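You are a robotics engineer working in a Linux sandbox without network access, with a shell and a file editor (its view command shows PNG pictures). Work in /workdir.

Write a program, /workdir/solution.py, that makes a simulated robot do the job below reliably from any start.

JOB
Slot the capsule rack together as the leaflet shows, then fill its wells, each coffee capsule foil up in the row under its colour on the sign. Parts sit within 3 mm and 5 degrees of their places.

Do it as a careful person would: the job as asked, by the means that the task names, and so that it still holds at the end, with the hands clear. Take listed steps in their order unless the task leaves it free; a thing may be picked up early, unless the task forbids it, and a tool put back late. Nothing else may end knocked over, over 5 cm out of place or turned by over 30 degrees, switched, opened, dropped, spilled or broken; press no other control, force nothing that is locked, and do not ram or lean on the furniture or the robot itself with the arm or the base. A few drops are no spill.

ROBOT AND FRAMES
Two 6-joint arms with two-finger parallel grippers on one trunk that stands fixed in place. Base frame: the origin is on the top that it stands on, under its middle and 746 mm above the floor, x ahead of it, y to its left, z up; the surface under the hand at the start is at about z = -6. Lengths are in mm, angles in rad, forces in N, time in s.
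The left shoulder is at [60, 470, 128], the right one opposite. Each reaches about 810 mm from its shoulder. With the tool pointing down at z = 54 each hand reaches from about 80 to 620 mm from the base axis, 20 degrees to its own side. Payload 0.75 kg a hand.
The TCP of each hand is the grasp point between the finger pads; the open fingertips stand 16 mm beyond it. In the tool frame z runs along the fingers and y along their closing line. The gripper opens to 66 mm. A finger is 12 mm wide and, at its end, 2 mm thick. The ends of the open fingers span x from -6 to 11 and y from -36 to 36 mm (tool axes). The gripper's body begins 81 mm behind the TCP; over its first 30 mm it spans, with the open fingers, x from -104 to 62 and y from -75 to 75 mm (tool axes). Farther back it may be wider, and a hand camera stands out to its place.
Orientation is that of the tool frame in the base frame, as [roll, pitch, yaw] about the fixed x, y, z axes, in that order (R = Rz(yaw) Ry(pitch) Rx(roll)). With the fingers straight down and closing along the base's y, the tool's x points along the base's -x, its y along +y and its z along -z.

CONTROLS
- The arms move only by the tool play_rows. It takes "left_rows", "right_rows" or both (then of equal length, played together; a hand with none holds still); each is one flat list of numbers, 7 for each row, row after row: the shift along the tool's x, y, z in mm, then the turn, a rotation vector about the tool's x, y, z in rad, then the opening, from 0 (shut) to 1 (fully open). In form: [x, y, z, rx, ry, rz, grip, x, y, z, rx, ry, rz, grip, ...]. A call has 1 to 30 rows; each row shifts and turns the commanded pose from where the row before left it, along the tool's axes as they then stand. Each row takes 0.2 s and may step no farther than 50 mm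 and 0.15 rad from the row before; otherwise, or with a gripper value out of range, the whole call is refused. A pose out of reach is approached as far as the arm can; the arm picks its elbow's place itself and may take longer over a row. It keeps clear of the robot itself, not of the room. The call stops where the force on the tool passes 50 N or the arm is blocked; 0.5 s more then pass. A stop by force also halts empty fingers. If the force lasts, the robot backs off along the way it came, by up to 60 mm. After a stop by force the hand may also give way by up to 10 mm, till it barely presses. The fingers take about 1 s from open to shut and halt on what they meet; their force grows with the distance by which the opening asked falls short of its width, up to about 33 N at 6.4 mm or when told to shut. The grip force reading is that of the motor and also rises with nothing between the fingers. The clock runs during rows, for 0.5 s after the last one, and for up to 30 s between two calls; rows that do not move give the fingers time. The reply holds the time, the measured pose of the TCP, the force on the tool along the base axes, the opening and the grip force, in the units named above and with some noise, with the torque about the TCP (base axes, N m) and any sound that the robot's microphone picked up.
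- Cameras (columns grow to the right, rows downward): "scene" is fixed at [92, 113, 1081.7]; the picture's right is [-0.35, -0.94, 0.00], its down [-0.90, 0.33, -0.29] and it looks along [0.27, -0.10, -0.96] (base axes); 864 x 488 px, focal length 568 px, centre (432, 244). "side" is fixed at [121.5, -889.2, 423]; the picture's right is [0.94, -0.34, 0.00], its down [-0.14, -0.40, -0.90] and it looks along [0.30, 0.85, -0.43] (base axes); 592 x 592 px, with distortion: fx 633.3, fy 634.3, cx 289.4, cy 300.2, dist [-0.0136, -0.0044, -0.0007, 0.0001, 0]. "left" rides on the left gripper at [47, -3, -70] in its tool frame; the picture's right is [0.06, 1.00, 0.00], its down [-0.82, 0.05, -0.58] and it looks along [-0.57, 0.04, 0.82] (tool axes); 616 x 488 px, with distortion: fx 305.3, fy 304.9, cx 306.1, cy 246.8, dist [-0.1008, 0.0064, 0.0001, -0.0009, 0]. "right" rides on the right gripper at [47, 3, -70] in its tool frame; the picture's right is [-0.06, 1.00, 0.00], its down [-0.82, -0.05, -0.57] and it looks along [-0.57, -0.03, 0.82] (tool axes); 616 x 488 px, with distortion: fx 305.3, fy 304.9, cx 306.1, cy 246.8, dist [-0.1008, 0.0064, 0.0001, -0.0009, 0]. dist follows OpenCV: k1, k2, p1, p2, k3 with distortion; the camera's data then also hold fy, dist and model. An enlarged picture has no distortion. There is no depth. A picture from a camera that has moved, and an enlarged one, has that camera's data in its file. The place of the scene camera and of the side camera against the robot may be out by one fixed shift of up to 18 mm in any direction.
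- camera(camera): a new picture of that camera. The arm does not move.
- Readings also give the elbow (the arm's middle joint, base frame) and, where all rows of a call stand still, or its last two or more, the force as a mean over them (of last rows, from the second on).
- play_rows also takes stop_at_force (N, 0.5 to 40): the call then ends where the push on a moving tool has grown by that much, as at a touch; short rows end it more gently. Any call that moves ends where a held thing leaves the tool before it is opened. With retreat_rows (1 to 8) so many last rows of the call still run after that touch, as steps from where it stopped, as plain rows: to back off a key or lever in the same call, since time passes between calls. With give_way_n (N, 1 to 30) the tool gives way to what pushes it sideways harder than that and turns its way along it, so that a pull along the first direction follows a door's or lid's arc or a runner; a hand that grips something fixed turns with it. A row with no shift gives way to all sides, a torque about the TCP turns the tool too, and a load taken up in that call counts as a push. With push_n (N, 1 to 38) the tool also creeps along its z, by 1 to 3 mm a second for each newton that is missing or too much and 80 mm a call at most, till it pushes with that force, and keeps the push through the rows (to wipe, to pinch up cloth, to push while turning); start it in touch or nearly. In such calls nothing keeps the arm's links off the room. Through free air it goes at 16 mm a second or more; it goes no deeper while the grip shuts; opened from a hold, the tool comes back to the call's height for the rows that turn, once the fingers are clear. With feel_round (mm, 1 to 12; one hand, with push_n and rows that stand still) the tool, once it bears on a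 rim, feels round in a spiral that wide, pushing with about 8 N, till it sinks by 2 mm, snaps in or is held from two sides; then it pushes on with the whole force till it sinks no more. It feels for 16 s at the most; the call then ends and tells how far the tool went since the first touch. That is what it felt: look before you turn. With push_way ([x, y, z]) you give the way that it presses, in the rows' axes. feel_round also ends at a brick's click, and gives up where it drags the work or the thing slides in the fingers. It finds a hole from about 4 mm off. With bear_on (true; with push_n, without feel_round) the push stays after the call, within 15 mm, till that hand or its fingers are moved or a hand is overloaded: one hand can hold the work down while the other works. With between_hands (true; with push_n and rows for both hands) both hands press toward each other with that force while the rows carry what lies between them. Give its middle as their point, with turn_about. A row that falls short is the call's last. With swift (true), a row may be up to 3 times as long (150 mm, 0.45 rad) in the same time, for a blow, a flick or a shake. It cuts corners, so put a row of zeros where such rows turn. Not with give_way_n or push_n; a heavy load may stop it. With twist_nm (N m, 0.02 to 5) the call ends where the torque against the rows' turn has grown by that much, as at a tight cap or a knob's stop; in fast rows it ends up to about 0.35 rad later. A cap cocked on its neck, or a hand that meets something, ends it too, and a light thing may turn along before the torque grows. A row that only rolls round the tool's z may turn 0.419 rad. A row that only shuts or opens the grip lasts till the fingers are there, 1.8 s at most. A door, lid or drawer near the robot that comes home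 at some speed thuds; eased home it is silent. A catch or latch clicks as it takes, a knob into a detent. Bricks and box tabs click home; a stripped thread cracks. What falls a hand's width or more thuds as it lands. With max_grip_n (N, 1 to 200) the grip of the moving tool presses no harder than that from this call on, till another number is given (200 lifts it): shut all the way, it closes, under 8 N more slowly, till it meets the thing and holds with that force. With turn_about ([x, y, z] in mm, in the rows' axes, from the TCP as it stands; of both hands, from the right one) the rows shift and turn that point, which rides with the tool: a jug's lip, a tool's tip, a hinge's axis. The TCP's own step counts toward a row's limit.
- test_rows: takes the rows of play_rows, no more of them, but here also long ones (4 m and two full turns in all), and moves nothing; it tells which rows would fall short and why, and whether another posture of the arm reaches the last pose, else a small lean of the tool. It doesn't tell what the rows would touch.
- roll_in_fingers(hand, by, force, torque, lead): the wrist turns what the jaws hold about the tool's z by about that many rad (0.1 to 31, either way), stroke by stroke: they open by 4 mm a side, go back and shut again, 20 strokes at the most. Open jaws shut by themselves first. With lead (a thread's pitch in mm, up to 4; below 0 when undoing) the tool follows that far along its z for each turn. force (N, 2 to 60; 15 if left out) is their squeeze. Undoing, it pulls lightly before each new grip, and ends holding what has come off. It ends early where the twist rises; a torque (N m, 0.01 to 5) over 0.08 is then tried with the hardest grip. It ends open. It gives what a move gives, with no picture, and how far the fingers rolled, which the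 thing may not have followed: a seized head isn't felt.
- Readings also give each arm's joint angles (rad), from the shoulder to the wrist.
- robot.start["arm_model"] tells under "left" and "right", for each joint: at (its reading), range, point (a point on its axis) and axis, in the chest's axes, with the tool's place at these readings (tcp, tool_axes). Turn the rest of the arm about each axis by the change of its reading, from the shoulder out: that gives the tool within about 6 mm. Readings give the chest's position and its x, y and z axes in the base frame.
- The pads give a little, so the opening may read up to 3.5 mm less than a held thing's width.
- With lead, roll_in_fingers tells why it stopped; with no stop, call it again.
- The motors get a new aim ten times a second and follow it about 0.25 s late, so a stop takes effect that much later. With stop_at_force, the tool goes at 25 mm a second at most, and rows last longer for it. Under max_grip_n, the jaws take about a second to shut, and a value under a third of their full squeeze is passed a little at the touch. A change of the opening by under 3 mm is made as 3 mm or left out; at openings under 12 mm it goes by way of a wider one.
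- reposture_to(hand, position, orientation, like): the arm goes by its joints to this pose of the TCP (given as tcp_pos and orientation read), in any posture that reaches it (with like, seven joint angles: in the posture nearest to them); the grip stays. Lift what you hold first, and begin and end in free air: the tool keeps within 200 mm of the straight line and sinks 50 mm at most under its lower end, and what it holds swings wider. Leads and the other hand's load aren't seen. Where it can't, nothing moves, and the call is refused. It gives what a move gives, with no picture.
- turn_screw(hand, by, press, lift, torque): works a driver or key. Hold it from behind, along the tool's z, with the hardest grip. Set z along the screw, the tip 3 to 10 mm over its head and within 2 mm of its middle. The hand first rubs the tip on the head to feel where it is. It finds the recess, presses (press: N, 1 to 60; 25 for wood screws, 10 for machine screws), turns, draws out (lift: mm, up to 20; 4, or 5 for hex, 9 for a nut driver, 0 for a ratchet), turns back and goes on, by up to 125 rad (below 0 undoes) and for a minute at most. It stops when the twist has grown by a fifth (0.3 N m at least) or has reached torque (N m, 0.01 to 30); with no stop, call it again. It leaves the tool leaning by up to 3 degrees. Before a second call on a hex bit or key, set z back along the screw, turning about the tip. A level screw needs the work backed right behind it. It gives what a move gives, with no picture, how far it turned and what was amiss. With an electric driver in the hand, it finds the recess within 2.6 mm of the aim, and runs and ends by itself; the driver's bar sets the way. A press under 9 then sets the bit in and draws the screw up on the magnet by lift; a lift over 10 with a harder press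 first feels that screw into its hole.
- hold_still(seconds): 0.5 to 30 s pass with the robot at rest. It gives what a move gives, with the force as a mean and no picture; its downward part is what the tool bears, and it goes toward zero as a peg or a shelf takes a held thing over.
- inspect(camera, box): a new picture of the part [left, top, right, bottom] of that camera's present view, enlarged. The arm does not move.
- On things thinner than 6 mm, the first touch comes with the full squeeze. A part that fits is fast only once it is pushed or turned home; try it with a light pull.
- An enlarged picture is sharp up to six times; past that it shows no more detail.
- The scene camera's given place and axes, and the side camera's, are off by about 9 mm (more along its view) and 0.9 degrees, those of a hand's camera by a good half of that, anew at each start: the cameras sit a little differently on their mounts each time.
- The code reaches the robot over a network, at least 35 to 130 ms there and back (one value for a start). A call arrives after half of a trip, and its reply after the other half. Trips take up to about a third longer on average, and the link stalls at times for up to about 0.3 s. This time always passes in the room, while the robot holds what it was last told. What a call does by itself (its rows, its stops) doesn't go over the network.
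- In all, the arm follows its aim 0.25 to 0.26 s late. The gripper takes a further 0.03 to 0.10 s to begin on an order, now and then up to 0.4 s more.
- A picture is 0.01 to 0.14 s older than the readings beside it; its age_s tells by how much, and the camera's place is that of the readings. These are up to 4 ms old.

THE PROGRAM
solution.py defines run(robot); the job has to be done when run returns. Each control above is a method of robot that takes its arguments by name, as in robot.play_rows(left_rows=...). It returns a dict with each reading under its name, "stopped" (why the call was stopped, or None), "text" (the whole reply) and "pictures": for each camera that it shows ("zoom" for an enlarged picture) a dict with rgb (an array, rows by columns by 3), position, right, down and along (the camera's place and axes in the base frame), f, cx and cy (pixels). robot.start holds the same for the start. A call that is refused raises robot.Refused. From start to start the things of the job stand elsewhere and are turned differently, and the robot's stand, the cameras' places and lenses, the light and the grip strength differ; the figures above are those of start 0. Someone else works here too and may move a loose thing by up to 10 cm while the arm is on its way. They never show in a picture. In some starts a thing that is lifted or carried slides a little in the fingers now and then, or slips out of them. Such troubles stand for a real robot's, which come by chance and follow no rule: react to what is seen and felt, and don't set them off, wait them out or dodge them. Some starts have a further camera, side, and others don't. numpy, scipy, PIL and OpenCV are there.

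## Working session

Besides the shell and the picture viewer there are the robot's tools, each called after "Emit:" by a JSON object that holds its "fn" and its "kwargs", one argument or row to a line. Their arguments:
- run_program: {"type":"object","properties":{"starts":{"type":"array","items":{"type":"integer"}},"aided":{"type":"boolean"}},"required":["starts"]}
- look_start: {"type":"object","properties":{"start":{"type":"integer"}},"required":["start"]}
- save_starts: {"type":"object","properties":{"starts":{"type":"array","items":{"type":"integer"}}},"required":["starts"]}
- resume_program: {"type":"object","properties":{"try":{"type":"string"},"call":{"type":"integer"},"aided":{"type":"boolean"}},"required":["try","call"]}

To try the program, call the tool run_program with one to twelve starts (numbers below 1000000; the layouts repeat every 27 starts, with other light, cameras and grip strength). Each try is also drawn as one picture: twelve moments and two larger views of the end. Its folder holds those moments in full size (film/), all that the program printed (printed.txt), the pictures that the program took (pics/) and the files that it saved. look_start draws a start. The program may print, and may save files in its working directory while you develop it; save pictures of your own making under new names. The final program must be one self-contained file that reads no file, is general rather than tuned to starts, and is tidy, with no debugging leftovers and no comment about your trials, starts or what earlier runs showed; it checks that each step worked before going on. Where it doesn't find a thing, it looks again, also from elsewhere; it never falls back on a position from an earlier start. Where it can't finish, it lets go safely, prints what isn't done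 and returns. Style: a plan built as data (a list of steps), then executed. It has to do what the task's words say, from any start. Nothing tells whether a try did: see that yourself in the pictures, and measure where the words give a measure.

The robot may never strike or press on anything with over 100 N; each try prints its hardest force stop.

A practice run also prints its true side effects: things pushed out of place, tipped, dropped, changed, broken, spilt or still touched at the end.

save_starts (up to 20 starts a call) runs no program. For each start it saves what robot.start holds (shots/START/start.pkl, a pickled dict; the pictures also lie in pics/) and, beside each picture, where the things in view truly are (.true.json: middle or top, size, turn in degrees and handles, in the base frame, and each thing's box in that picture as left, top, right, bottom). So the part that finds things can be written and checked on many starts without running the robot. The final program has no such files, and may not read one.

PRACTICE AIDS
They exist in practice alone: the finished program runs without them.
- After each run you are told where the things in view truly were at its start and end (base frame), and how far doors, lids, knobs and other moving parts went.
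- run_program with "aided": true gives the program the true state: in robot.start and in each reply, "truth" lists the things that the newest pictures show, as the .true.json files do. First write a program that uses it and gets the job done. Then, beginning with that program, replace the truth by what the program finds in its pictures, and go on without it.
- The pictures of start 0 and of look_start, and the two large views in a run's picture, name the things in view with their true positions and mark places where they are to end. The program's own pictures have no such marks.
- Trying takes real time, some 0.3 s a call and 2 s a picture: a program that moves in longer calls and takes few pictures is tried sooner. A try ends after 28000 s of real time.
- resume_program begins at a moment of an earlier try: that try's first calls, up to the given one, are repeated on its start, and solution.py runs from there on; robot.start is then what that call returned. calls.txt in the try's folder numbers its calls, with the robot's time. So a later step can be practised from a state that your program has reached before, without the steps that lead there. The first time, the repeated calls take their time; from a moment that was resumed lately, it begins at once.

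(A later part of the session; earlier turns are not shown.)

```bash
cd /workdir && cat p/d_vision.py p/e_arm.py
```

```text
# ------------------------------------------------------------------------------------ vision

HUES = {"purple": 275, "orange": 28, "teal": 175}


def tint(image, colour):
    """The saturation of the pixels that have this hue, and zero for the others."""
    hue, saturation, value = cv2.split(cv2.cvtColor(image / 255, cv2.COLOR_RGB2HSV))
    return saturation * (abs((hue - HUES[colour] + 180) % 360 - 180) < 30) * (value > 0.1)


def edge_maps(image):
    """How much each pixel looks like an edge, for eight directions of the edge's normal."""
    gx, gy = cv2.Sobel(image, -1, 1, 0, scale=1 / 8), cv2.Sobel(image, -1, 0, 1, scale=1 / 8)
    total = np.ones((1, 3), np.float32)
    a, b = cv2.transform(gx * gx - gy * gy, total), cv2.transform(2 * gx * gy, total)
    power = cv2.magnitude(a, b) + 1e-6
    slope = np.sqrt(power)
    strength = 255 * power / (cv2.dilate(power, np.ones((5, 5))) + 36) * slope / (slope + 8)
    a, b, maps = a / power, b / power, []
    for angle in np.arange(8) * np.pi / 4:
        match = np.maximum(cv2.addWeighted(a, np.cos(angle), b, np.sin(angle), 0), 0)
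        maps.append((strength * match * match * match).astype(np.uint8))
    return maps


def widened(maps, size):
    maps = np.stack([cv2.blur(cv2.dilate(m, np.ones((size, size))), (size, size)) for m in maps])
    maps[:, [0, -1]] = maps[:, :, [0, -1]] = 0
    return maps


def direction_index(normals):
    return np.round(np.arctan2(normals[:, 1], normals[:, 0]) * 8 / np.pi).astype(int) % 8


def balance(normals):
    """Weights that give the few edges across a long part as much say as the many along it."""
    weights = (normals @ np.linalg.inv(normals.T @ normals / len(normals) + 0.1 * np.eye(2)) * normals).sum(1)
    return weights / weights.sum()


def sample_edges(edges, counts):
    """Points spread over the edges, with the direction and the number of the edge of each."""
    counts = np.diff(np.round(np.cumsum(counts)), prepend=0).astype(int)
    which = np.repeat(np.arange(len(edges)), counts)
    share = (np.arange(len(which)) - (np.cumsum(counts) - counts)[which] + 0.5) / counts[which]
    along = edges[which, 1] - edges[which, 0]
    return edges[which, 0] + along * share[:, None], unit(along), which


def in_sight(eye, points, solids):
    """Which points no solid, given with its pose, hides from the eye."""
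    clear = np.ones(len(points), bool)
    for T, shape in solids:
        back = inv(T)
        clear &= ~shape.hides(apply(back, eye), apply(back, points), 0.4)
    return clear


class Fit:
    """A shape's pose in a camera's frame, how well it is held, and the share of edges that match."""

    def __init__(self, T, information=None, pull=None, score=0.0, count=0):
        self.T, self.information, self.pull, self.score, self.count = T, information, pull, score, count


class Picture:
    """An undistorted picture; all poses and points are in its camera's frame."""
    FEWEST_POINTS = 14

    def __init__(self, camera, data):
        self.camera, self.f = camera, data["f"]
        self.centre = np.array([data["cx"], data["cy"]])
        self.image = cv2.GaussianBlur(np.asarray(data["rgb"], np.float32), (0, 0), 0.7)
        self.size = np.array(self.image.shape[1::-1])
        self.maps = {}

    def pixels(self, points):
        return points[..., :2] / np.maximum(points[..., 2:], 20) * self.f + self.centre

    def frames(self, points):
        u = self.pixels(points)
        return (points[..., Z] > 25) & ((u > 4) & (u < self.size - 4)).all(-1)

    def colours(self, pixels):
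        return cv2.remap(self.image, (pixels - 0.5).astype(np.float32), None, cv2.INTER_LINEAR,
                         borderMode=cv2.BORDER_REPLICATE)

    def flavour(self, points):
        """The name of the colour at these points, or None if it is none of the three."""
        colours = self.colours(self.pixels(points)[None])
        return next((colour for colour in HUES if np.median(tint(colours, colour)) > 0.25), None)

    def edge_map(self, size):
        if not self.maps:
            self.maps[0] = edge_maps(cv2.GaussianBlur(self.image, (0, 0), 0.8))
        if size not in self.maps:
            self.maps[size] = widened(self.maps[0], size)
        return self.maps[size]

    def visible(self, shape, T, solids, step):
        """Points on the shape's edges that the picture shows, about so many pixels apart."""
        eye = inv(T)[:3, 3]
        edges = shape.edges_from(eye)
        ends = self.pixels(apply(T, edges))
        lengths = np.minimum(norm(ends[:, 1] - ends[:, 0], axis=1), 1200)
        points, along, which = sample_edges(edges, lengths / np.clip(lengths.sum() / 60, 1.5, step))
        keep = self.frames(apply(T, points))
        keep[keep] = ~shape.hides(eye, points[keep], -0.08)
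        if keep.any():
            keep[keep] = in_sight(np.zeros(3), apply(T, points[keep]), solids)
        return points[keep], along[keep], which[keep]

    def linearise(self, T, points, along):
        """Pixels and normals of edge points, and how the pixels move with the pose."""
        seen = apply(T, points)
        A = (T[:2, :3] - seen[:, :2, None] / seen[:, 2:, None] * T[2, :3]) * self.f / seen[:, 2:, None]
        normals = unit(np.einsum("nij,nj->ni", A, along))[:, ::-1] * [-1, 1]
        return self.pixels(seen), normals, np.concatenate([A, np.cross(points[:, None], A)], 2)

    def search(self, T, covariance, points, along):
        """Likely poses around T, by a random search on ever sharper edge maps."""
        random = np.random.default_rng(0)
        some = random.permutation(len(points))[:160]
        points = points[some]
        _, normals, J = self.linearise(T, points, along[some])
        root = np.linalg.cholesky(covariance)
        across = np.einsum("ni,nij->nj", normals, J) @ root
        metric = across.T @ across / len(points)
        doubt = np.sqrt(np.trace(metric))
        if doubt < 1.2:
            return [T]
        count, blur = int(np.clip(100 * doubt, 400, 2000)), max(doubt / 4, 1.5)
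        draws = np.vstack([np.zeros(6), 1.2 * random.normal(size=(count, 6))])
        index, weights = direction_index(normals), balance(normals).astype(np.float32) / 255
        homogeneous = np.c_[points, np.ones(len(points))].T.astype(np.float32)
        lens = np.array([[self.f, 0, self.centre[0], 0], [0, self.f, self.centre[1], 0], [0, 0, 1, 0]]) @ T
        while True:
            seen = ((lens @ exp6(draws @ root.T)).astype(np.float32).reshape(-1, 4) @ homogeneous)
            u, v = ((seen[k::3] / np.maximum(seen[2::3], 20)).astype(int).clip(0, self.size[k] - 1) for k in (0, 1))
            scores = self.edge_map(2 * int(blur) + 1)[index, v, u] @ weights - 0.002 * (draws ** 2).sum(1)
            rest, best = draws[np.argsort(-scores)[:400]], []
            while len(rest) and len(best) < 20:
                best.append(rest[0])
                rest = rest[((rest - rest[0]) @ metric * (rest - rest[0])).sum(1) > 0.75 * blur ** 2]
            best = np.array(best)
            if blur <= 1.5:
                return list(T @ exp6(best[:2 if doubt < 4 else 6] @ root.T))
            scatter = np.linalg.cholesky(np.linalg.inv(metric / (0.45 * blur) ** 2 + 2 * np.eye(6)))
            parents = best[(random.random(count) ** 2 * len(best)).astype(int)]
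            draws = np.vstack([best, parents + random.normal(size=(count, 6)) @ scatter.T])
            blur = max(0.6 * blur, 1.5)

    def nearest_edges(self, pixels, normals, reach):
        """For each point: how far along its normal the picture has an edge, and how clear that is."""
        steps = np.arange(-int(2 * reach) - 4, int(2 * reach) + 5)
        line = pixels[:, None] + normals[:, None] * steps[:, None]
        profile = sum(self.colours(line + side * normals[:, None, ::-1] * [-1, 1]) for side in (-1.5, 0, 1.5)) / 3
        slope = norm(profile[:, 2:] - profile[:, :-2], axis=2) / 2
        a, b, c = slope[:, :-2], slope[:, 1:-1], slope[:, 2:]
        where = steps[2:-2] + np.clip(0.5 * (a - c) / np.minimum(a + c - 2 * b, -1e-6), -1, 1)
        clarity = ((b >= a) & (b > c)) * b * b / (b * b + 25)
        best = np.arange(len(b)), np.argmax(clarity * b ** 0.25 * np.exp(-0.5 * (where / reach) ** 2), 1)
        return where[best], clarity[best]

    def refine(self, shape, T, expected, covariance, solids):
        """Pulls the shape's edges onto those in the picture."""
        prior = np.linalg.inv(covariance)
        for reaches in ((2.5, 2, 1.5), (1, 0.7, 0.7)):
            points, along, which = self.visible(shape, T, solids, 6)
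            if len(points) < self.FEWEST_POINTS:
                return Fit(T)
            variance = None
            for reach in reaches:
                pixels, normals, J = self.linearise(T, points, along)
                J = np.einsum("ni,nij->nj", normals, J)
                if variance is None:
                    variance = edge_variance(pixels, normals, which, norm(J[:, :3], axis=1))
                gaps, clarity = self.nearest_edges(pixels, normals, reach)
                step, strayed = np.zeros(6), log6(inv(expected) @ T)
                for _ in range(3):
                    weighted = J.T * (clarity / variance / (1 + ((gaps - J @ step) / reach) ** 2) ** 2)
                    step = np.linalg.solve(weighted @ J + prior, weighted @ gaps - prior @ strayed)
                T, gaps = T @ exp6(step), gaps - J @ step
        score = balance(normals) @ (clarity * np.exp(-0.5 * (gaps / 0.8) ** 2))
        return Fit(T, weighted @ J, weighted @ gaps, score, len(points))

    def fit(self, shape, expected, covariance, solids=()):
        """The best match near the expected pose; a wide search goes on from each better match that it finds."""
        best = Fit(expected)
        for share in (1, 0.4, 0.4):
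            points, along, _ = self.visible(shape, best.T, solids, 8)
            starts = self.search(best.T, share * covariance, points, along) if len(points) >= self.FEWEST_POINTS else []
            fits = [best] + [self.refine(shape, T, expected, covariance, solids) for T in starts]
            best = max(fits, key=lambda fit: fit.score)
            if len(starts) < 3 or best.score < fits[0].score + 0.02:
                break
        return best


def edge_variance(pixels, normals, which, scale):
    """The points of one edge share its error, and edges that nearly coincide can't be told apart."""
    i, j = cKDTree(pixels).query_pairs(5, output_type="ndarray").T
    twin = ((abs(which[i] - which[j]) > 1) & (abs((normals[i] * normals[j]).sum(1)) > 0.97)
            & (abs(((pixels[i] - pixels[j]) * normals[i]).sum(1)) < 3))
    shared = 0.12 ** 2 + (0.1 * scale) ** 2
    shared[np.r_[i[twin], j[twin]]] += 0.6 ** 2
    return 0.3 ** 2 + np.bincount(which)[which] * shared


class TopView:
    """A picture redrawn as a map of the table, for finding things anywhere on it."""
    CELL = 2.5
    XS, YS = np.arange(-100, 800, CELL), np.arange(-700, 700, CELL)

    def __init__(self, picture, height):
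        camera = picture.camera.pose()
        self.eye, self.height = camera[:3, 3], height
        ground = np.stack(np.broadcast_arrays(self.XS, self.YS[:, None], height), -1)
        seen = apply(inv(camera), ground)
        self.image, self.shown = picture.colours(picture.pixels(seen)), picture.frames(seen)
        self.maps = widened(edge_maps(self.image), 3) * self.shown

    @staticmethod
    def peaks(scores, count, apart):
        for _ in range(count):
            i, j = np.unravel_index(scores.argmax(), scores.shape)
            if scores[i, j] > 0:
                yield i, j
            scores[max(i - apart, 0):i + apart + 1, max(j - apart, 0):j + apart + 1] = 0

    def blobs(self, colour):
        """Places of spots of this colour that are as large as a capsule, the clearest first."""
        weight = tint(self.image, colour) ** 2 * self.shown
        scores = cv2.GaussianBlur(weight, (0, 0), 5) - 1.5 * cv2.GaussianBlur(weight, (0, 0), 12) - 0.015
        spots = [np.array([self.XS[j], self.YS[i], self.height]) for i, j in self.peaks(scores, 20, 10)]
        return [shift(*p + (self.eye - p) * 14 / (self.eye - p)[Z]) for p in spots]

    def scan(self, shape, rest, yaws, count):
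        """The likeliest poses of a shape that lies on the table in the pose `rest`, at any yaw."""
        lengths = norm(shape.edges[:, 1] - shape.edges[:, 0], axis=1)
        points, along, _ = sample_edges(shape.edges, lengths / 3)
        top = ~shape.hides(apply(inv(rest), [0, 0, 1e6]), points + rest[2, :3], 0.3) & (abs(along @ rest[2, :3]) < 0.5)
        some = np.flatnonzero(top)[::1 + top.sum() // 90]
        xs, ys = self.XS[40:-40:2], self.YS[30:-30:2]
        best, best_yaw = np.zeros((2, len(ys), len(xs)))
        for yaw in yaws:
            T = turn(Z, yaw) @ rest
            total = np.zeros(best.shape, np.uint16)
            for p, k in zip(apply(T, points[some]), direction_index(along[some] @ T[:3, :3].T)):
                scale = (self.eye[Z] - self.height) / (self.eye[Z] - self.height - p[Z])
                columns, rows = (np.round((e + (grid + a - e) * scale - cells[0]) / self.CELL).astype(int)
                                 for e, grid, a, cells in zip(self.eye, (xs, ys), p, (self.XS, self.YS)))
                total += self.maps[(k + 4) % 8].take(rows, 0, mode="clip").take(columns, 1, mode="clip")
            best_yaw[total > best] = yaw
            best = np.maximum(best, total)
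        return [shift(xs[j], ys[i], self.height) @ turn(Z, best_yaw[i, j]) @ rest for i, j in self.peaks(best, count, 4)]
# --------------------------------------------------------------------------------------- arm

class Trouble(Exception):
    """A step did not work out; it is tried again from what is seen then."""


class Camera(Node):
    def __init__(self, name, parent, T, data, most_zoom):
        super().__init__(name, parent, T)
        self.f, self.centre = data["f"], np.array([data["cx"], data["cy"]])
        self.size = np.array(data["rgb"].shape[1::-1], float)
        self.bulge = data.get("dist", (0, 0))[:2]
        self.most_zoom = most_zoom

    def box_around(self, points):
        """The part of the view that shows these points of the room."""
        seen = apply(inv(self.pose()), points)
        flat = np.clip(seen[:, :2] / np.maximum(seen[:, 2:], 10), -1.5, 1.5)
        r2 = (flat ** 2).sum(1, keepdims=True)
        pixels = np.clip(flat * (1 + r2 * self.bulge[0] + r2 ** 2 * self.bulge[1]) * self.f + self.centre, 0, self.size)
        half = self.size / 2 * np.clip((np.ptp(pixels, axis=0) / self.size).max() * 1.1, 1 / self.most_zoom, 1)
        middle = np.clip((pixels.min(0) + pixels.max(0)) / 2, half, self.size - half)
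        return np.r_[middle - half, middle + half].tolist()


def given_pose(data):
    T = shift(*data["position"])
    T[:3, :3] = Rotation.from_matrix(np.column_stack([data["right"], data["down"], data["along"]])).as_matrix()
    return T


class Lead:
    """Learns how far each joint has to be told beyond its aim, against its weight and its friction."""

    def __init__(self, hand):
        self.hand = hand
        # For each joint: constant, by own torque, by direction, by both of these, by a load's torque.
        self.gains = np.array([[0, 0, 3, 0, 0], [-4, -3.5, 11, 1, -12], [-2, -1, 6, 0, -12]] + [[0, 0, 4, 0, -80]] * 3) / 1e3
        doubt = np.array([[2, 0, 2, 0, 0], [8, 2, 5, 1, 6], [6, 2, 4, 1, 6]] + [[3, 15, 2, 5, 50]] * 3) / 1e3
        self.P = np.array([np.diag(row ** 2) for row in doubt])

    def features(self, q, ways, load):
        _, upper, fore, wrist, _, _, tool = frames = link_frames(self.hand, q)
        pivots = np.array([T[:3, 3] for T in frames[:6]])
        axes = np.array([T[:3, k] for T, k in zip(frames, (Z, Y, Y, Z, Y, Z))])

        def torque(mass, point, joints):
            return np.cross(axes, pivots - point)[:, Z] * mass * 9.81e-3 * (np.arange(6) < joints)

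        own = (torque(0.8, apply(upper, [30, 0, 150]), 2) + torque(0.8, apply(fore, [0, 0, 150]), 3)
               + torque(0.7, apply(tool, [10, 0, -130]), 6))
        return np.c_[np.ones(6), own, ways, ways * abs(own), torque(load[0], apply(tool, load[1]), 6)]

    def predict(self, q, ways, load):
        return (self.features(q, ways, load) * self.gains).sum(1)

    def learn(self, q, ways, load, lead, travel):
        for j, x in enumerate(self.features(q, ways, load)):
            self.P[j, 0, 0] += 1e-6 * (0.1 + min(abs(travel).max() * 6, 2))
            if ways[j] * travel[j] > 0.0015 or ways[j] * (lead[j] - x @ self.gains[j]) > 0:
                gain = self.P[j] @ x / (x @ self.P[j] @ x + 0.002 ** 2)
                self.gains[j] += gain * np.clip(lead[j] - x @ self.gains[j], -0.015, 0.015)
                self.P[j] -= np.outer(gain, x @ self.P[j])


class Arm:
    """One arm with its gripper and camera. Joint angles q are the true ones, not the readings."""
    FULL_OPENING = 66.0
    NO_LOAD = (0.0, (0, 0, 0))
    WOBBLE = spread(0.6, 0.0025)
    DEAD_ZONE = np.array([1.5, 1.5, 1.5, 0.01, 0.01, 0.01])
    JOINT_SETS = np.array(list(itertools.product((0, 1), repeat=6))[1:], float)
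    LANDING = np.array([1.2, 1.5, 2.2, 2.2, 2.5, 2.2]) / 1e3

    def __init__(self, robot, hand, belief):
        self.robot, self.hand, self.belief = robot, hand, belief
        at_shoulder = adjoint(SHOULDER[hand])
        self.base = belief.add(Node(hand + " base", None, I4), at_shoulder @ spread(2.5, (0.005, 0.005, 0)) @ at_shoulder.T)
        self.joints = belief.add(Joints(hand, self.base), np.diag([0.02, 0.008, 0.008, 0.05, 0.05, 0.05]) ** 2)
        self.tool = belief.add(Node(hand + " hand", self.joints, I4), self.WOBBLE)
        self.camera = belief.add(Camera(hand, self.tool, HAND_CAMERA[hand], robot.start["pictures"][hand], 3),
                                 spread((4, 4, 9), 0.007))
        self.lead, self.load, self.grasp = Lead(hand), self.NO_LOAD, None
        self.note(robot.start)
        self.opening, self.last_seen_at = self.width, self.q
        self.command, self.ways = None, np.zeros(6)

    @property
    def q(self):
        return self.joints.reading + self.joints.offset

    def note(self, reply):
        T = shift(*reply[self.hand + "_tcp_pos"])
        T[:3, :3] = Rotation.from_euler("xyz", reply[self.hand + "_orientation"]).as_matrix()
        self.joints.read(inverse(self.hand, T))
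        self.width, self.angles = reply[self.hand + "_gripper_width"], list(reply[self.hand + "_joint angles"])
        self.reply = reply  #DBG

    def rest(self):
        self.note(self.robot.hold_still(seconds=0.5))

    def age(self):
        """What the joint offsets don't explain changes with the posture."""
        self.belief.fade(self.tool, np.exp(-norm(self.q - self.last_seen_at)), self.WOBBLE)
        self.last_seen_at = self.q

    def joints_for(self, T):
        return inverse(self.hand, inv(self.base.T) @ T @ inv(self.tool.T))

    def frames(self, q):
        *links, tool = (self.base.T @ T for T in link_frames(self.hand, q))
        return *links, tool @ self.tool.T

    def solids(self, q=None, width=None):
        _, upper, fore, _, wrist, _, tool = self.frames(self.q if q is None else q)
        return [(tool, fingers(round(self.width if width is None else width))[0]), (tool, HAND_BODY),
                (wrist, WRIST), (fore, FOREARM), (upper, UPPER_ARM)]

    def send(self, control, **arguments):
        reply = control(**arguments)
        self.note(reply)
        if reply["stopped"]:
            log("STOP", reply["text"])  #DBG
            self.command = None
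            raise Trouble(f"the {self.hand} arm was stopped: {reply['stopped']}")

    def send_pose(self, T):
        self.send(self.robot.reposture_to, hand=self.hand, position=T[:3, 3].tolist(), like=self.angles,
                  orientation=Rotation.from_matrix(T[:3, :3]).as_euler("xyz").tolist())
        self.command = T

    def send_rows(self, poses, **options):
        """Rows only give steps, so the commanded pose has to be known first. None is a row that stands still."""
        if self.command is None:
            self.send_pose(forward(self.hand, self.joints.reading + self.lead.predict(self.q, np.zeros(6), self.load)))
        rows, grip = [], min(self.opening / self.FULL_OPENING, 1.0)
        for T in poses:
            if T is None:
                rows.append([0.0] * 6 + [grip])
                continue
            step, self.command = log6(inv(self.command) @ T), T
            parts = int(max(norm(step[:3]) / 49, norm(step[3:]) / 0.148)) + 1
            rows += [[*log6(inv(a) @ b).tolist(), grip] for a, b in itertools.pairwise(exp6(np.linspace(0, step, parts + 1)))]
        for first in range(0, len(rows), 30):
            self.send(self.robot.play_rows, **{self.hand + "_rows": sum(rows[first:first + 30], [])}, **options)

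    def play(self, postures, ways, free=True):
        """Goes through the postures, with the joints' lead for the ways that they go.
        A single step is given as a pose, which lands more truly than a row, unless it is too small for that."""
        before = self.q
        told = np.array([q - self.joints.offset + self.lead.predict(q, w, self.load) for q, w in zip(postures, ways)])
        poses = forward(self.hand, told)
        try:
            if len(poses) == 1 and (self.command is None or norm(log6(inv(self.command) @ poses[0]) / self.DEAD_ZONE) > 1):
                self.send_pose(poses[0])
                poses = []
        except self.robot.Refused as refusal:
            log("REFUSED", refusal)  #DBG
            pass
        self.send_rows(poses)
        self.ways = ways[-1]
        trace(self, postures[-1], before, told[-1], free, len(poses))  #DBG
        if free:
            miss = log6(inv(forward(self.hand, postures[-1])) @ self.joints.T)
            if norm(miss[:3]) > 25 or norm(miss[3:]) > 0.1:
                self.command = None
                raise Trouble(f"the {self.hand} arm did not get where it was sent")
            self.lead.learn(self.q, self.ways, self.load, told[-1] - self.joints.reading, self.q - before)

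    def follow(self, postures, **options):
        steps = np.diff(postures, axis=0, prepend=[self.q])
        self.play(postures, np.sign(steps) * (abs(steps) > 1e-5), **options)

    def travel(self, corners):
        """Goes by the joints through these postures, easing off at each."""
        postures = []
        for a, b in itertools.pairwise([self.q, *corners]):
            path = forward(self.hand, np.linspace(a, b, 9))
            steps = log6(inv(path[:-1]) @ path[1:])
            rows = int(8 * max(norm(steps[:, :3], axis=1).max() / 42, norm(steps[:, 3:], axis=1).max() / 0.135))
            share = np.cumsum([0.5] + [1] * rows + [0.5, 0.15])
            postures += list(a + np.outer(share / share[-1], b - a))
        self.follow(postures)

    def glide(self, T, step=12.0, **options):
        """Takes the tool along a straight line, so many mm a row."""
        start = self.tool.pose()
        move = log6(inv(start) @ T)
        rows = int(max(norm(move[:3]) / step, norm(move[3:]) / 0.08)) + 1
        self.follow(self.joints_for(start @ exp6(np.linspace(0, move, rows + 1)[1:])), **options)

    def motions(self, node):
        """How a frame that rides on the tool moves with each joint."""
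        return adjoint(inv(node.pose()) @ self.joints.pose()) @ self.joints.sensitivity()

    def steer(self, node, goal, tolerance, tries, hover=0.0):
        """Nudges a frame on the tool to its goal, or to hover where the shoulder alone will lower it there.
        Each joint that moves lands a little off, so as few as possible are moved."""
        weights = np.eye(6)
        if hover:
            swing = self.motions(node)[:, 1] / self.motions(node)[Z, 1]
            goal, weights[:, Z] = goal @ exp6(hover * swing), -swing
        weights /= np.c_[tolerance]
        for _ in range(tries):
            error = weights @ log6(inv(node.pose()) @ goal)
            if norm(error) < 1:
                break
            used = weights @ self.motions(node) * self.JOINT_SETS[:, None]
            steps = np.linalg.solve(used.swapaxes(1, 2) @ used + np.eye(6) / 0.1 ** 2, (error @ used)[..., None])
            cost = ((error - (used @ steps)[..., 0]) ** 2).sum(1) + ((used * self.LANDING) ** 2).sum((1, 2))
            self.follow([np.clip(self.q + steps[cost.argmin(), :, 0], Q_LOW - 0.04, Q_HIGH + 0.04)])
        log("   steer", _, weights @ log6(inv(node.pose()) @ goal) * tolerance * U)  #DBG

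    def grip(self, opening, **options):
        """Sets the fingers while the arm stands."""
        self.opening = opening
        self.send_rows([None] * 4, **options)
        log("   grip", opening, "->", self.width, self.reply[self.hand + "_grip_force"], self.reply["stopped"])  #DBG
```

```bash
cd /workdir && cat p/f_world.py
```

```text
# ------------------------------------------------------------------------------------- world

class World:
    """All that is known of the table, and the looking that keeps it up to date."""
    MATCH = 0.42
    SURE = 0.62
    STARTLING = 25

    def __init__(self, robot):
        self.robot, self.belief = robot, Belief()
        self.arms = [Arm(robot, hand, self.belief) for hand in SHOULDER]
        scene = robot.start["pictures"]["scene"]
        self.scene = self.belief.add(Camera("scene", None, given_pose(scene), scene, 6), spread(14, 0.013))
        self.ground = self.belief.add(Node("top of the mat", None, shift(z=2)), spread((0, 0, 9), 0))
        self.mat, self.holder = Node("mat", None, I4, MAT), Node("holder", None, I4, KIT)
        self.foot = Node("foot", None, I4, FOOT)
        self.parts = [Node(name, None, I4, shape) for name, (shape, _) in RACKED.items()]
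        self.parts += [Node(f"shelf {k + 1}", None, I4, SHELF) for k in range(len(PINS))]
        for colour, k in itertools.product(HUES, range(len(PINS))):
            self.parts.append(Node(f"{colour} capsule {k + 1}", None, I4, CAPSULE))
            self.parts[-1].colour = colour
        self.sharpest = {}
        self.record = None

    @property
    def things(self):
        """Everything whose place is known."""
        return [thing for thing in (self.foot, self.holder, *self.parts) if thing.parent is not None]

    @property
    def loose(self):
        return [part for part in self.parts if part.parent is self.ground]

    def other(self, arm):
        return self.arms[arm is self.arms[0]]

    def held_by(self, arm):
        return next((part for part in self.parts if part.parent is arm.tool), None)

    def carrier(self, part):
        return next((arm for arm in self.arms if part.parent is arm.tool), None)

    def solids(self, without=()):
        solids = [(I4, STAND)] + [(thing.pose(), thing.shape) for thing in self.things if thing not in without]
        return solids + [solid for arm in self.arms if arm not in without for solid in arm.solids()]

    def loosen(self, thing, covariance):
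        self.belief.loosen(thing, covariance)
        self.sharpest = {other: f for other, f in self.sharpest.items() if thing not in other.lineage()}

    def photograph(self, camera, points=None):
        box = [0, 0, *camera.size.tolist()] if points is None else camera.box_around(points)
        data = self.robot.inspect(camera=camera.name, box=box)["pictures"]["zoom"]
        for arm in self.arms:
            if camera is arm.camera:
                arm.joints.read(inverse(arm.hand, given_pose(data) @ inv(HAND_CAMERA[arm.hand])))
            arm.age()
        shot(self, camera, data)  #DBG
        return Picture(camera, data)

    def match(self, picture, thing, slack=spread(0.25, 0.002)):
        expected, covariance = self.belief.expect(picture.camera, thing)
        back = inv(picture.camera.pose())
        solids = [(back @ T, shape) for T, shape in self.solids([thing])
                  if shape is not HAND_BODY or norm((back @ T)[:3, 3]) > 120]
        return picture.fit(thing.shape, expected, covariance + slack, solids)

    def surprise(self, picture, thing, fit, slack=spread(0.25, 0.003)):
        expected, covariance = self.belief.expect(picture.camera, thing)
        jump = log6(inv(expected) @ fit.T)
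        return jump @ np.linalg.solve(covariance + slack, jump)

    def accept(self, picture, thing, fit):
        """Takes in a fit, the less the more it surprises, unless it only repeats what the fixed camera has shown."""
        expected, covariance = self.belief.expect(picture.camera, thing)
        surprise = self.surprise(picture, thing, fit)
        seen(self, picture, thing, fit, log6(inv(expected) @ fit.T), surprise)  #DBG
        if picture.camera is self.scene and not self.carrier(thing):
            if picture.f < 1.3 * self.sharpest.get(thing, 0):
                return
            self.sharpest[thing] = picture.f
        damping = np.linalg.inv(np.eye(6) + fit.information @ covariance * max(surprise / self.STARTLING - 1, 0))
        self.belief.update(picture.camera, thing, fit.T, damping @ fit.information, damping @ fit.pull)
        if self.record is not None:
            self.record.append(([arm.joints.reading for arm in self.arms], picture, thing))
            picture.maps.clear()

    def play(self, node):
        """How a thing or a hand can move a little unseen: between the fingers, in its seat or along the table."""
        if node.shape is None:
            return Arm.WOBBLE / 4
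        if self.carrier(node):
            frame, play = inv(node.T) @ shift(z=14), spread((0.7, 0.2, 0.7), HANDLING[node.shape].sway)
        elif node in (self.foot, self.holder):
            frame, play = I4, spread((1, 1, 0), (0, 0, 0.006))
        elif node.parent is self.ground:
            frame, play = inv(node.T) @ shift(*node.T[:3, 3]), spread((1, 1, 0.6), (0.02, 0.02, 0.012))
        elif node.shape is CAPSULE:
            frame, play = I4, spread(0.5, 0.025)
        else:
            frame, play = shift(z=node.shape.bounds[0, Z]), spread((0.5, 0.3, 0.4), (0.006, 0.004, 0.002))
        return adjoint(frame) @ play @ adjoint(frame).T

    def measure(self, picture, thing):
        """True if the thing is where it is thought to be or near it, False if not, None if it is hidden.
        Where the match is poor or startling, it is tried whether the thing or something that bears it has moved."""
        fit = self.match(picture, thing)
        if not fit.count:
            return None
        surprise = self.surprise(picture, thing, fit)
        if fit.score < self.SURE or surprise > self.STARTLING:
            hands = [arm.tool for arm in self.arms if (arm.tool is thing.parent) != (arm.camera is picture.camera)]
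            movers = [node for node in thing.lineage() if node.shape and self.record is None
                      and (picture.camera is self.scene if node in (self.foot, self.holder) else node is thing)]
            merit, moved = fit.score - min(surprise, 100) / 400 + 0.06, None
            for node in hands + movers:
                through = adjoint(inv(thing.pose()) @ node.pose())
                slack = through @ self.play(node) @ through.T * 25 + spread(0.25, 0.003)
                wider = self.match(picture, thing, slack)
                gain = wider.score - self.surprise(picture, thing, wider, slack) / 400 - 2 / (wider.count + 1) - merit
                if gain > 0 and wider.score > 0.55:
                    fit, merit, moved = wider, merit + gain + 0.04, node
            if moved:
                log("   MOVED", moved.name, "%.0f" % surprise)  #DBG
                self.loosen(moved, 25 * self.play(moved))
        if fit.score < self.MATCH:
            seen(self, picture, thing, fit, None, 0)  #DBG
            return False if fit.count > 30 else None
        self.accept(picture, thing, fit)
        return True

    def look(self, camera, things, also=(), margin=12.0):
        """Measures things in a new picture framed on them; `also` are measured where they show in it."""
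        points = np.vstack([apply(t.pose(), t.shape.corners + margin * np.sign(t.shape.corners)) for t in things])
        picture = self.photograph(camera, points)
        return {thing: self.measure(picture, thing) for thing in dict.fromkeys([*also, *things])}

    def missed(self, things, cameras):
        """Those of the things whose place is in view of one of the cameras, but that none of them sees there."""
        pictures = [self.photograph(camera) for camera in cameras]
        scores = {thing: [fit.score for picture in pictures if (fit := self.match(picture, thing, spread(1.5, 0.01))).count > 35]
                  for thing in things}
        log("   present", {t.name: np.round(100 * np.array(s)).astype(int).tolist() for t, s in scores.items()})  #DBG
        return [thing for thing in things if max(scores[thing], default=1) < self.MATCH]

    def lay(self, camera, thing, T):
        """Supposes a thing to lie about where the camera sees T: on the mat, beside it or across its edge."""
        T = inv(self.ground.T) @ T
        corners = apply(T, thing.shape.corners)
        T[Z, 3] -= corners[:, Z].min()
        height, tilt = (0.4, 0.3 / thing.shape.bounds[1, X]) if T[Z, Z] > 0.999 else (4, 0.15)
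        if self.mat.parent is not None:
            out = (abs(apply(inv(self.mat.T), corners)) - MAT.bounds[1])[:, :2].max(1)
            if out.min() > 3:
                T[Z, 3] -= MAT_THICKNESS
            elif out.mean() > -8:
                T[Z, 3] -= 3
                height, tilt = 4, 0.15
        upright = adjoint(shift(*-T[:3, 3]) @ T).T
        thing.parent, thing.T = self.ground, T
        self.belief.add(thing, upright @ spread((200, 200, height), (tilt, tilt, 0.3)) @ upright.T)
        yaw = 0.2 if thing.shape is CAPSULE else 0.03
        self.belief.update(camera, thing, inv(camera.pose()) @ thing.pose(),
                           upright @ spread((1 / 5, 1 / 5, 0), (0, 0, 1 / yaw)) @ upright.T)
        self.sharpest.pop(thing, None)

    def trial(self, picture, thing, T):
        """How well the thing matches the picture at about this place, and where exactly."""
        self.lay(picture.camera, thing, T)
        fit = self.match(picture, thing)
        thing.parent = None
        ring = apply(turn(Z, np.arange(24) * np.pi / 12), [14, 0, 6])
        right = fit.count > 30 and thing.colour in (None, picture.flavour(apply(fit.T, ring)))
        step = (picture.camera.pose() @ fit.T - T)[:2, 3]
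        return fit.score * right, shift(*step) @ T

    def vacant(self, point):
        solids = [(thing.pose(), thing.shape) for thing in self.things if thing is not self.foot]
        solids += [(self.mat.pose(), BACKDROP)] * (self.mat.parent is not None)
        return all(shape.distance(apply(inv(T), [point]))[0] > 5 for T, shape in solids)

    def find(self, camera, things):
        """Searches all that the camera sees of the table for these things; gives those that weren't found."""
        for thing in things:
            thing.parent = None
        picture = self.photograph(camera)
        top = TopView(picture, self.ground.T[Z, 3])

        @functools.cache
        def places(shape):
            yaws = np.arange(0, 2 * np.pi if shape is KIT else np.pi, 0.045)
            return top.scan(shape, shift(z=-shape.bounds[0, Z]), yaws, 14 if shape is SHELF else 3)

        def spots(thing):
            if thing.shape is CAPSULE:
                return [T for T in top.blobs(thing.colour) if self.vacant(T[:3, 3])]
            trials = [self.trial(picture, thing, T) for T in places(thing.shape) if self.vacant(T[:3, 3])]
            return [T for score, T in sorted(trials, key=lambda trial: -trial[0]) if score > 0.5]

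        return [thing for thing in things if not any(self.confirm(camera, thing, T) for T in spots(thing)[:3])]

    def confirm(self, camera, thing, spot):
        """Checks a supposed place in an enlarged picture, and settles which way round the thing lies."""
        close = self.photograph(camera, apply(spot, thing.shape.corners + 20 * np.sign(thing.shape.corners)))
        score, T = self.trial(close, thing, spot)
        if thing.shape is CAPSULE and score < 0.72:
            score, T = max((self.trial(close, thing, T) for T in spot @ CAPSULE.ATTITUDES), key=lambda trial: trial[0])
        if score < self.SURE:
            log("   no", thing.name, "at", T[:3, 3], "%.2f" % score, DBG["n"])  #DBG
            return False
        self.lay(camera, thing, T)
        fit = self.match(close, thing)
        if thing is self.foot:
            lettering = np.array([[(x, y, 7) for x in range(-45, 46, 3)] for y in range(-120, -98, 2)], float)
            front, back = (close.colours(close.pixels(apply(fit.T, lettering * (1, s, 1)))).std() for s in (1, -1))
            if back > front:
                self.lay(camera, thing, T @ turn(Z, np.pi))
                fit = self.match(close, thing)
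        self.accept(close, thing, fit)
        return True

    def find_mat(self):
        picture = self.photograph(self.scene)
        T = TopView(picture, self.ground.T[Z, 3]).scan(MAT, I4, np.arange(-0.6, 0.6, 0.01), 1)[0]
        self.mat.parent, self.mat.T = self.ground, inv(self.ground.T) @ T
        self.belief.add(self.mat, spread((30, 30, 0), (0, 0, 0.02)))
        fit = self.match(picture, self.mat)
        if fit.score < self.MATCH:
            self.mat.parent = None
            raise Trouble("the mat wasn't found")
        self.belief.update(self.scene, self.mat, fit.T, np.diag([1, 1, 0, 0, 0, 1e5]))

    def unpack_holder(self):
        """From here on, each part in the holder is followed by itself."""
        self.holder.shape = HOLDER
        for part in self.parts[:len(RACKED)]:
            part.parent, part.T = self.holder, RACKED[part.name][1]
            self.belief.add(part, spread((2, 0.5, 0.3), (0.015, 0.002, 0.004)))

    def replay(self, rewind):
        """Measures the recorded pictures anew and takes them in again, now that the large errors are known.
        Gives the camera of each picture that matches well."""
        def stand(readings):
            for arm, reading in zip(self.arms, readings):
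                arm.joints.read(reading)
                arm.age()

        record, self.record, fits = self.record, None, []
        present = [arm.joints.reading for arm in self.arms]
        for readings, picture, thing in record:
            stand(readings)
            fits.append(self.match(picture, thing, spread(0.7, 0.004)))
            picture.maps.clear()
        rewind()
        for (readings, picture, thing), fit in zip(record, fits):
            stand(readings)
            if fit.score > self.MATCH:
                self.belief.update(picture.camera, thing, fit.T, fit.information, fit.pull)
        self.belief.correct(self.belief.pending)
        stand(present)
        log("   replay", [round(float(fit.score), 2) for fit in fits])  #DBG
        return [picture.camera for (_, picture, _), fit in zip(record, fits) if fit.score > self.SURE]
```

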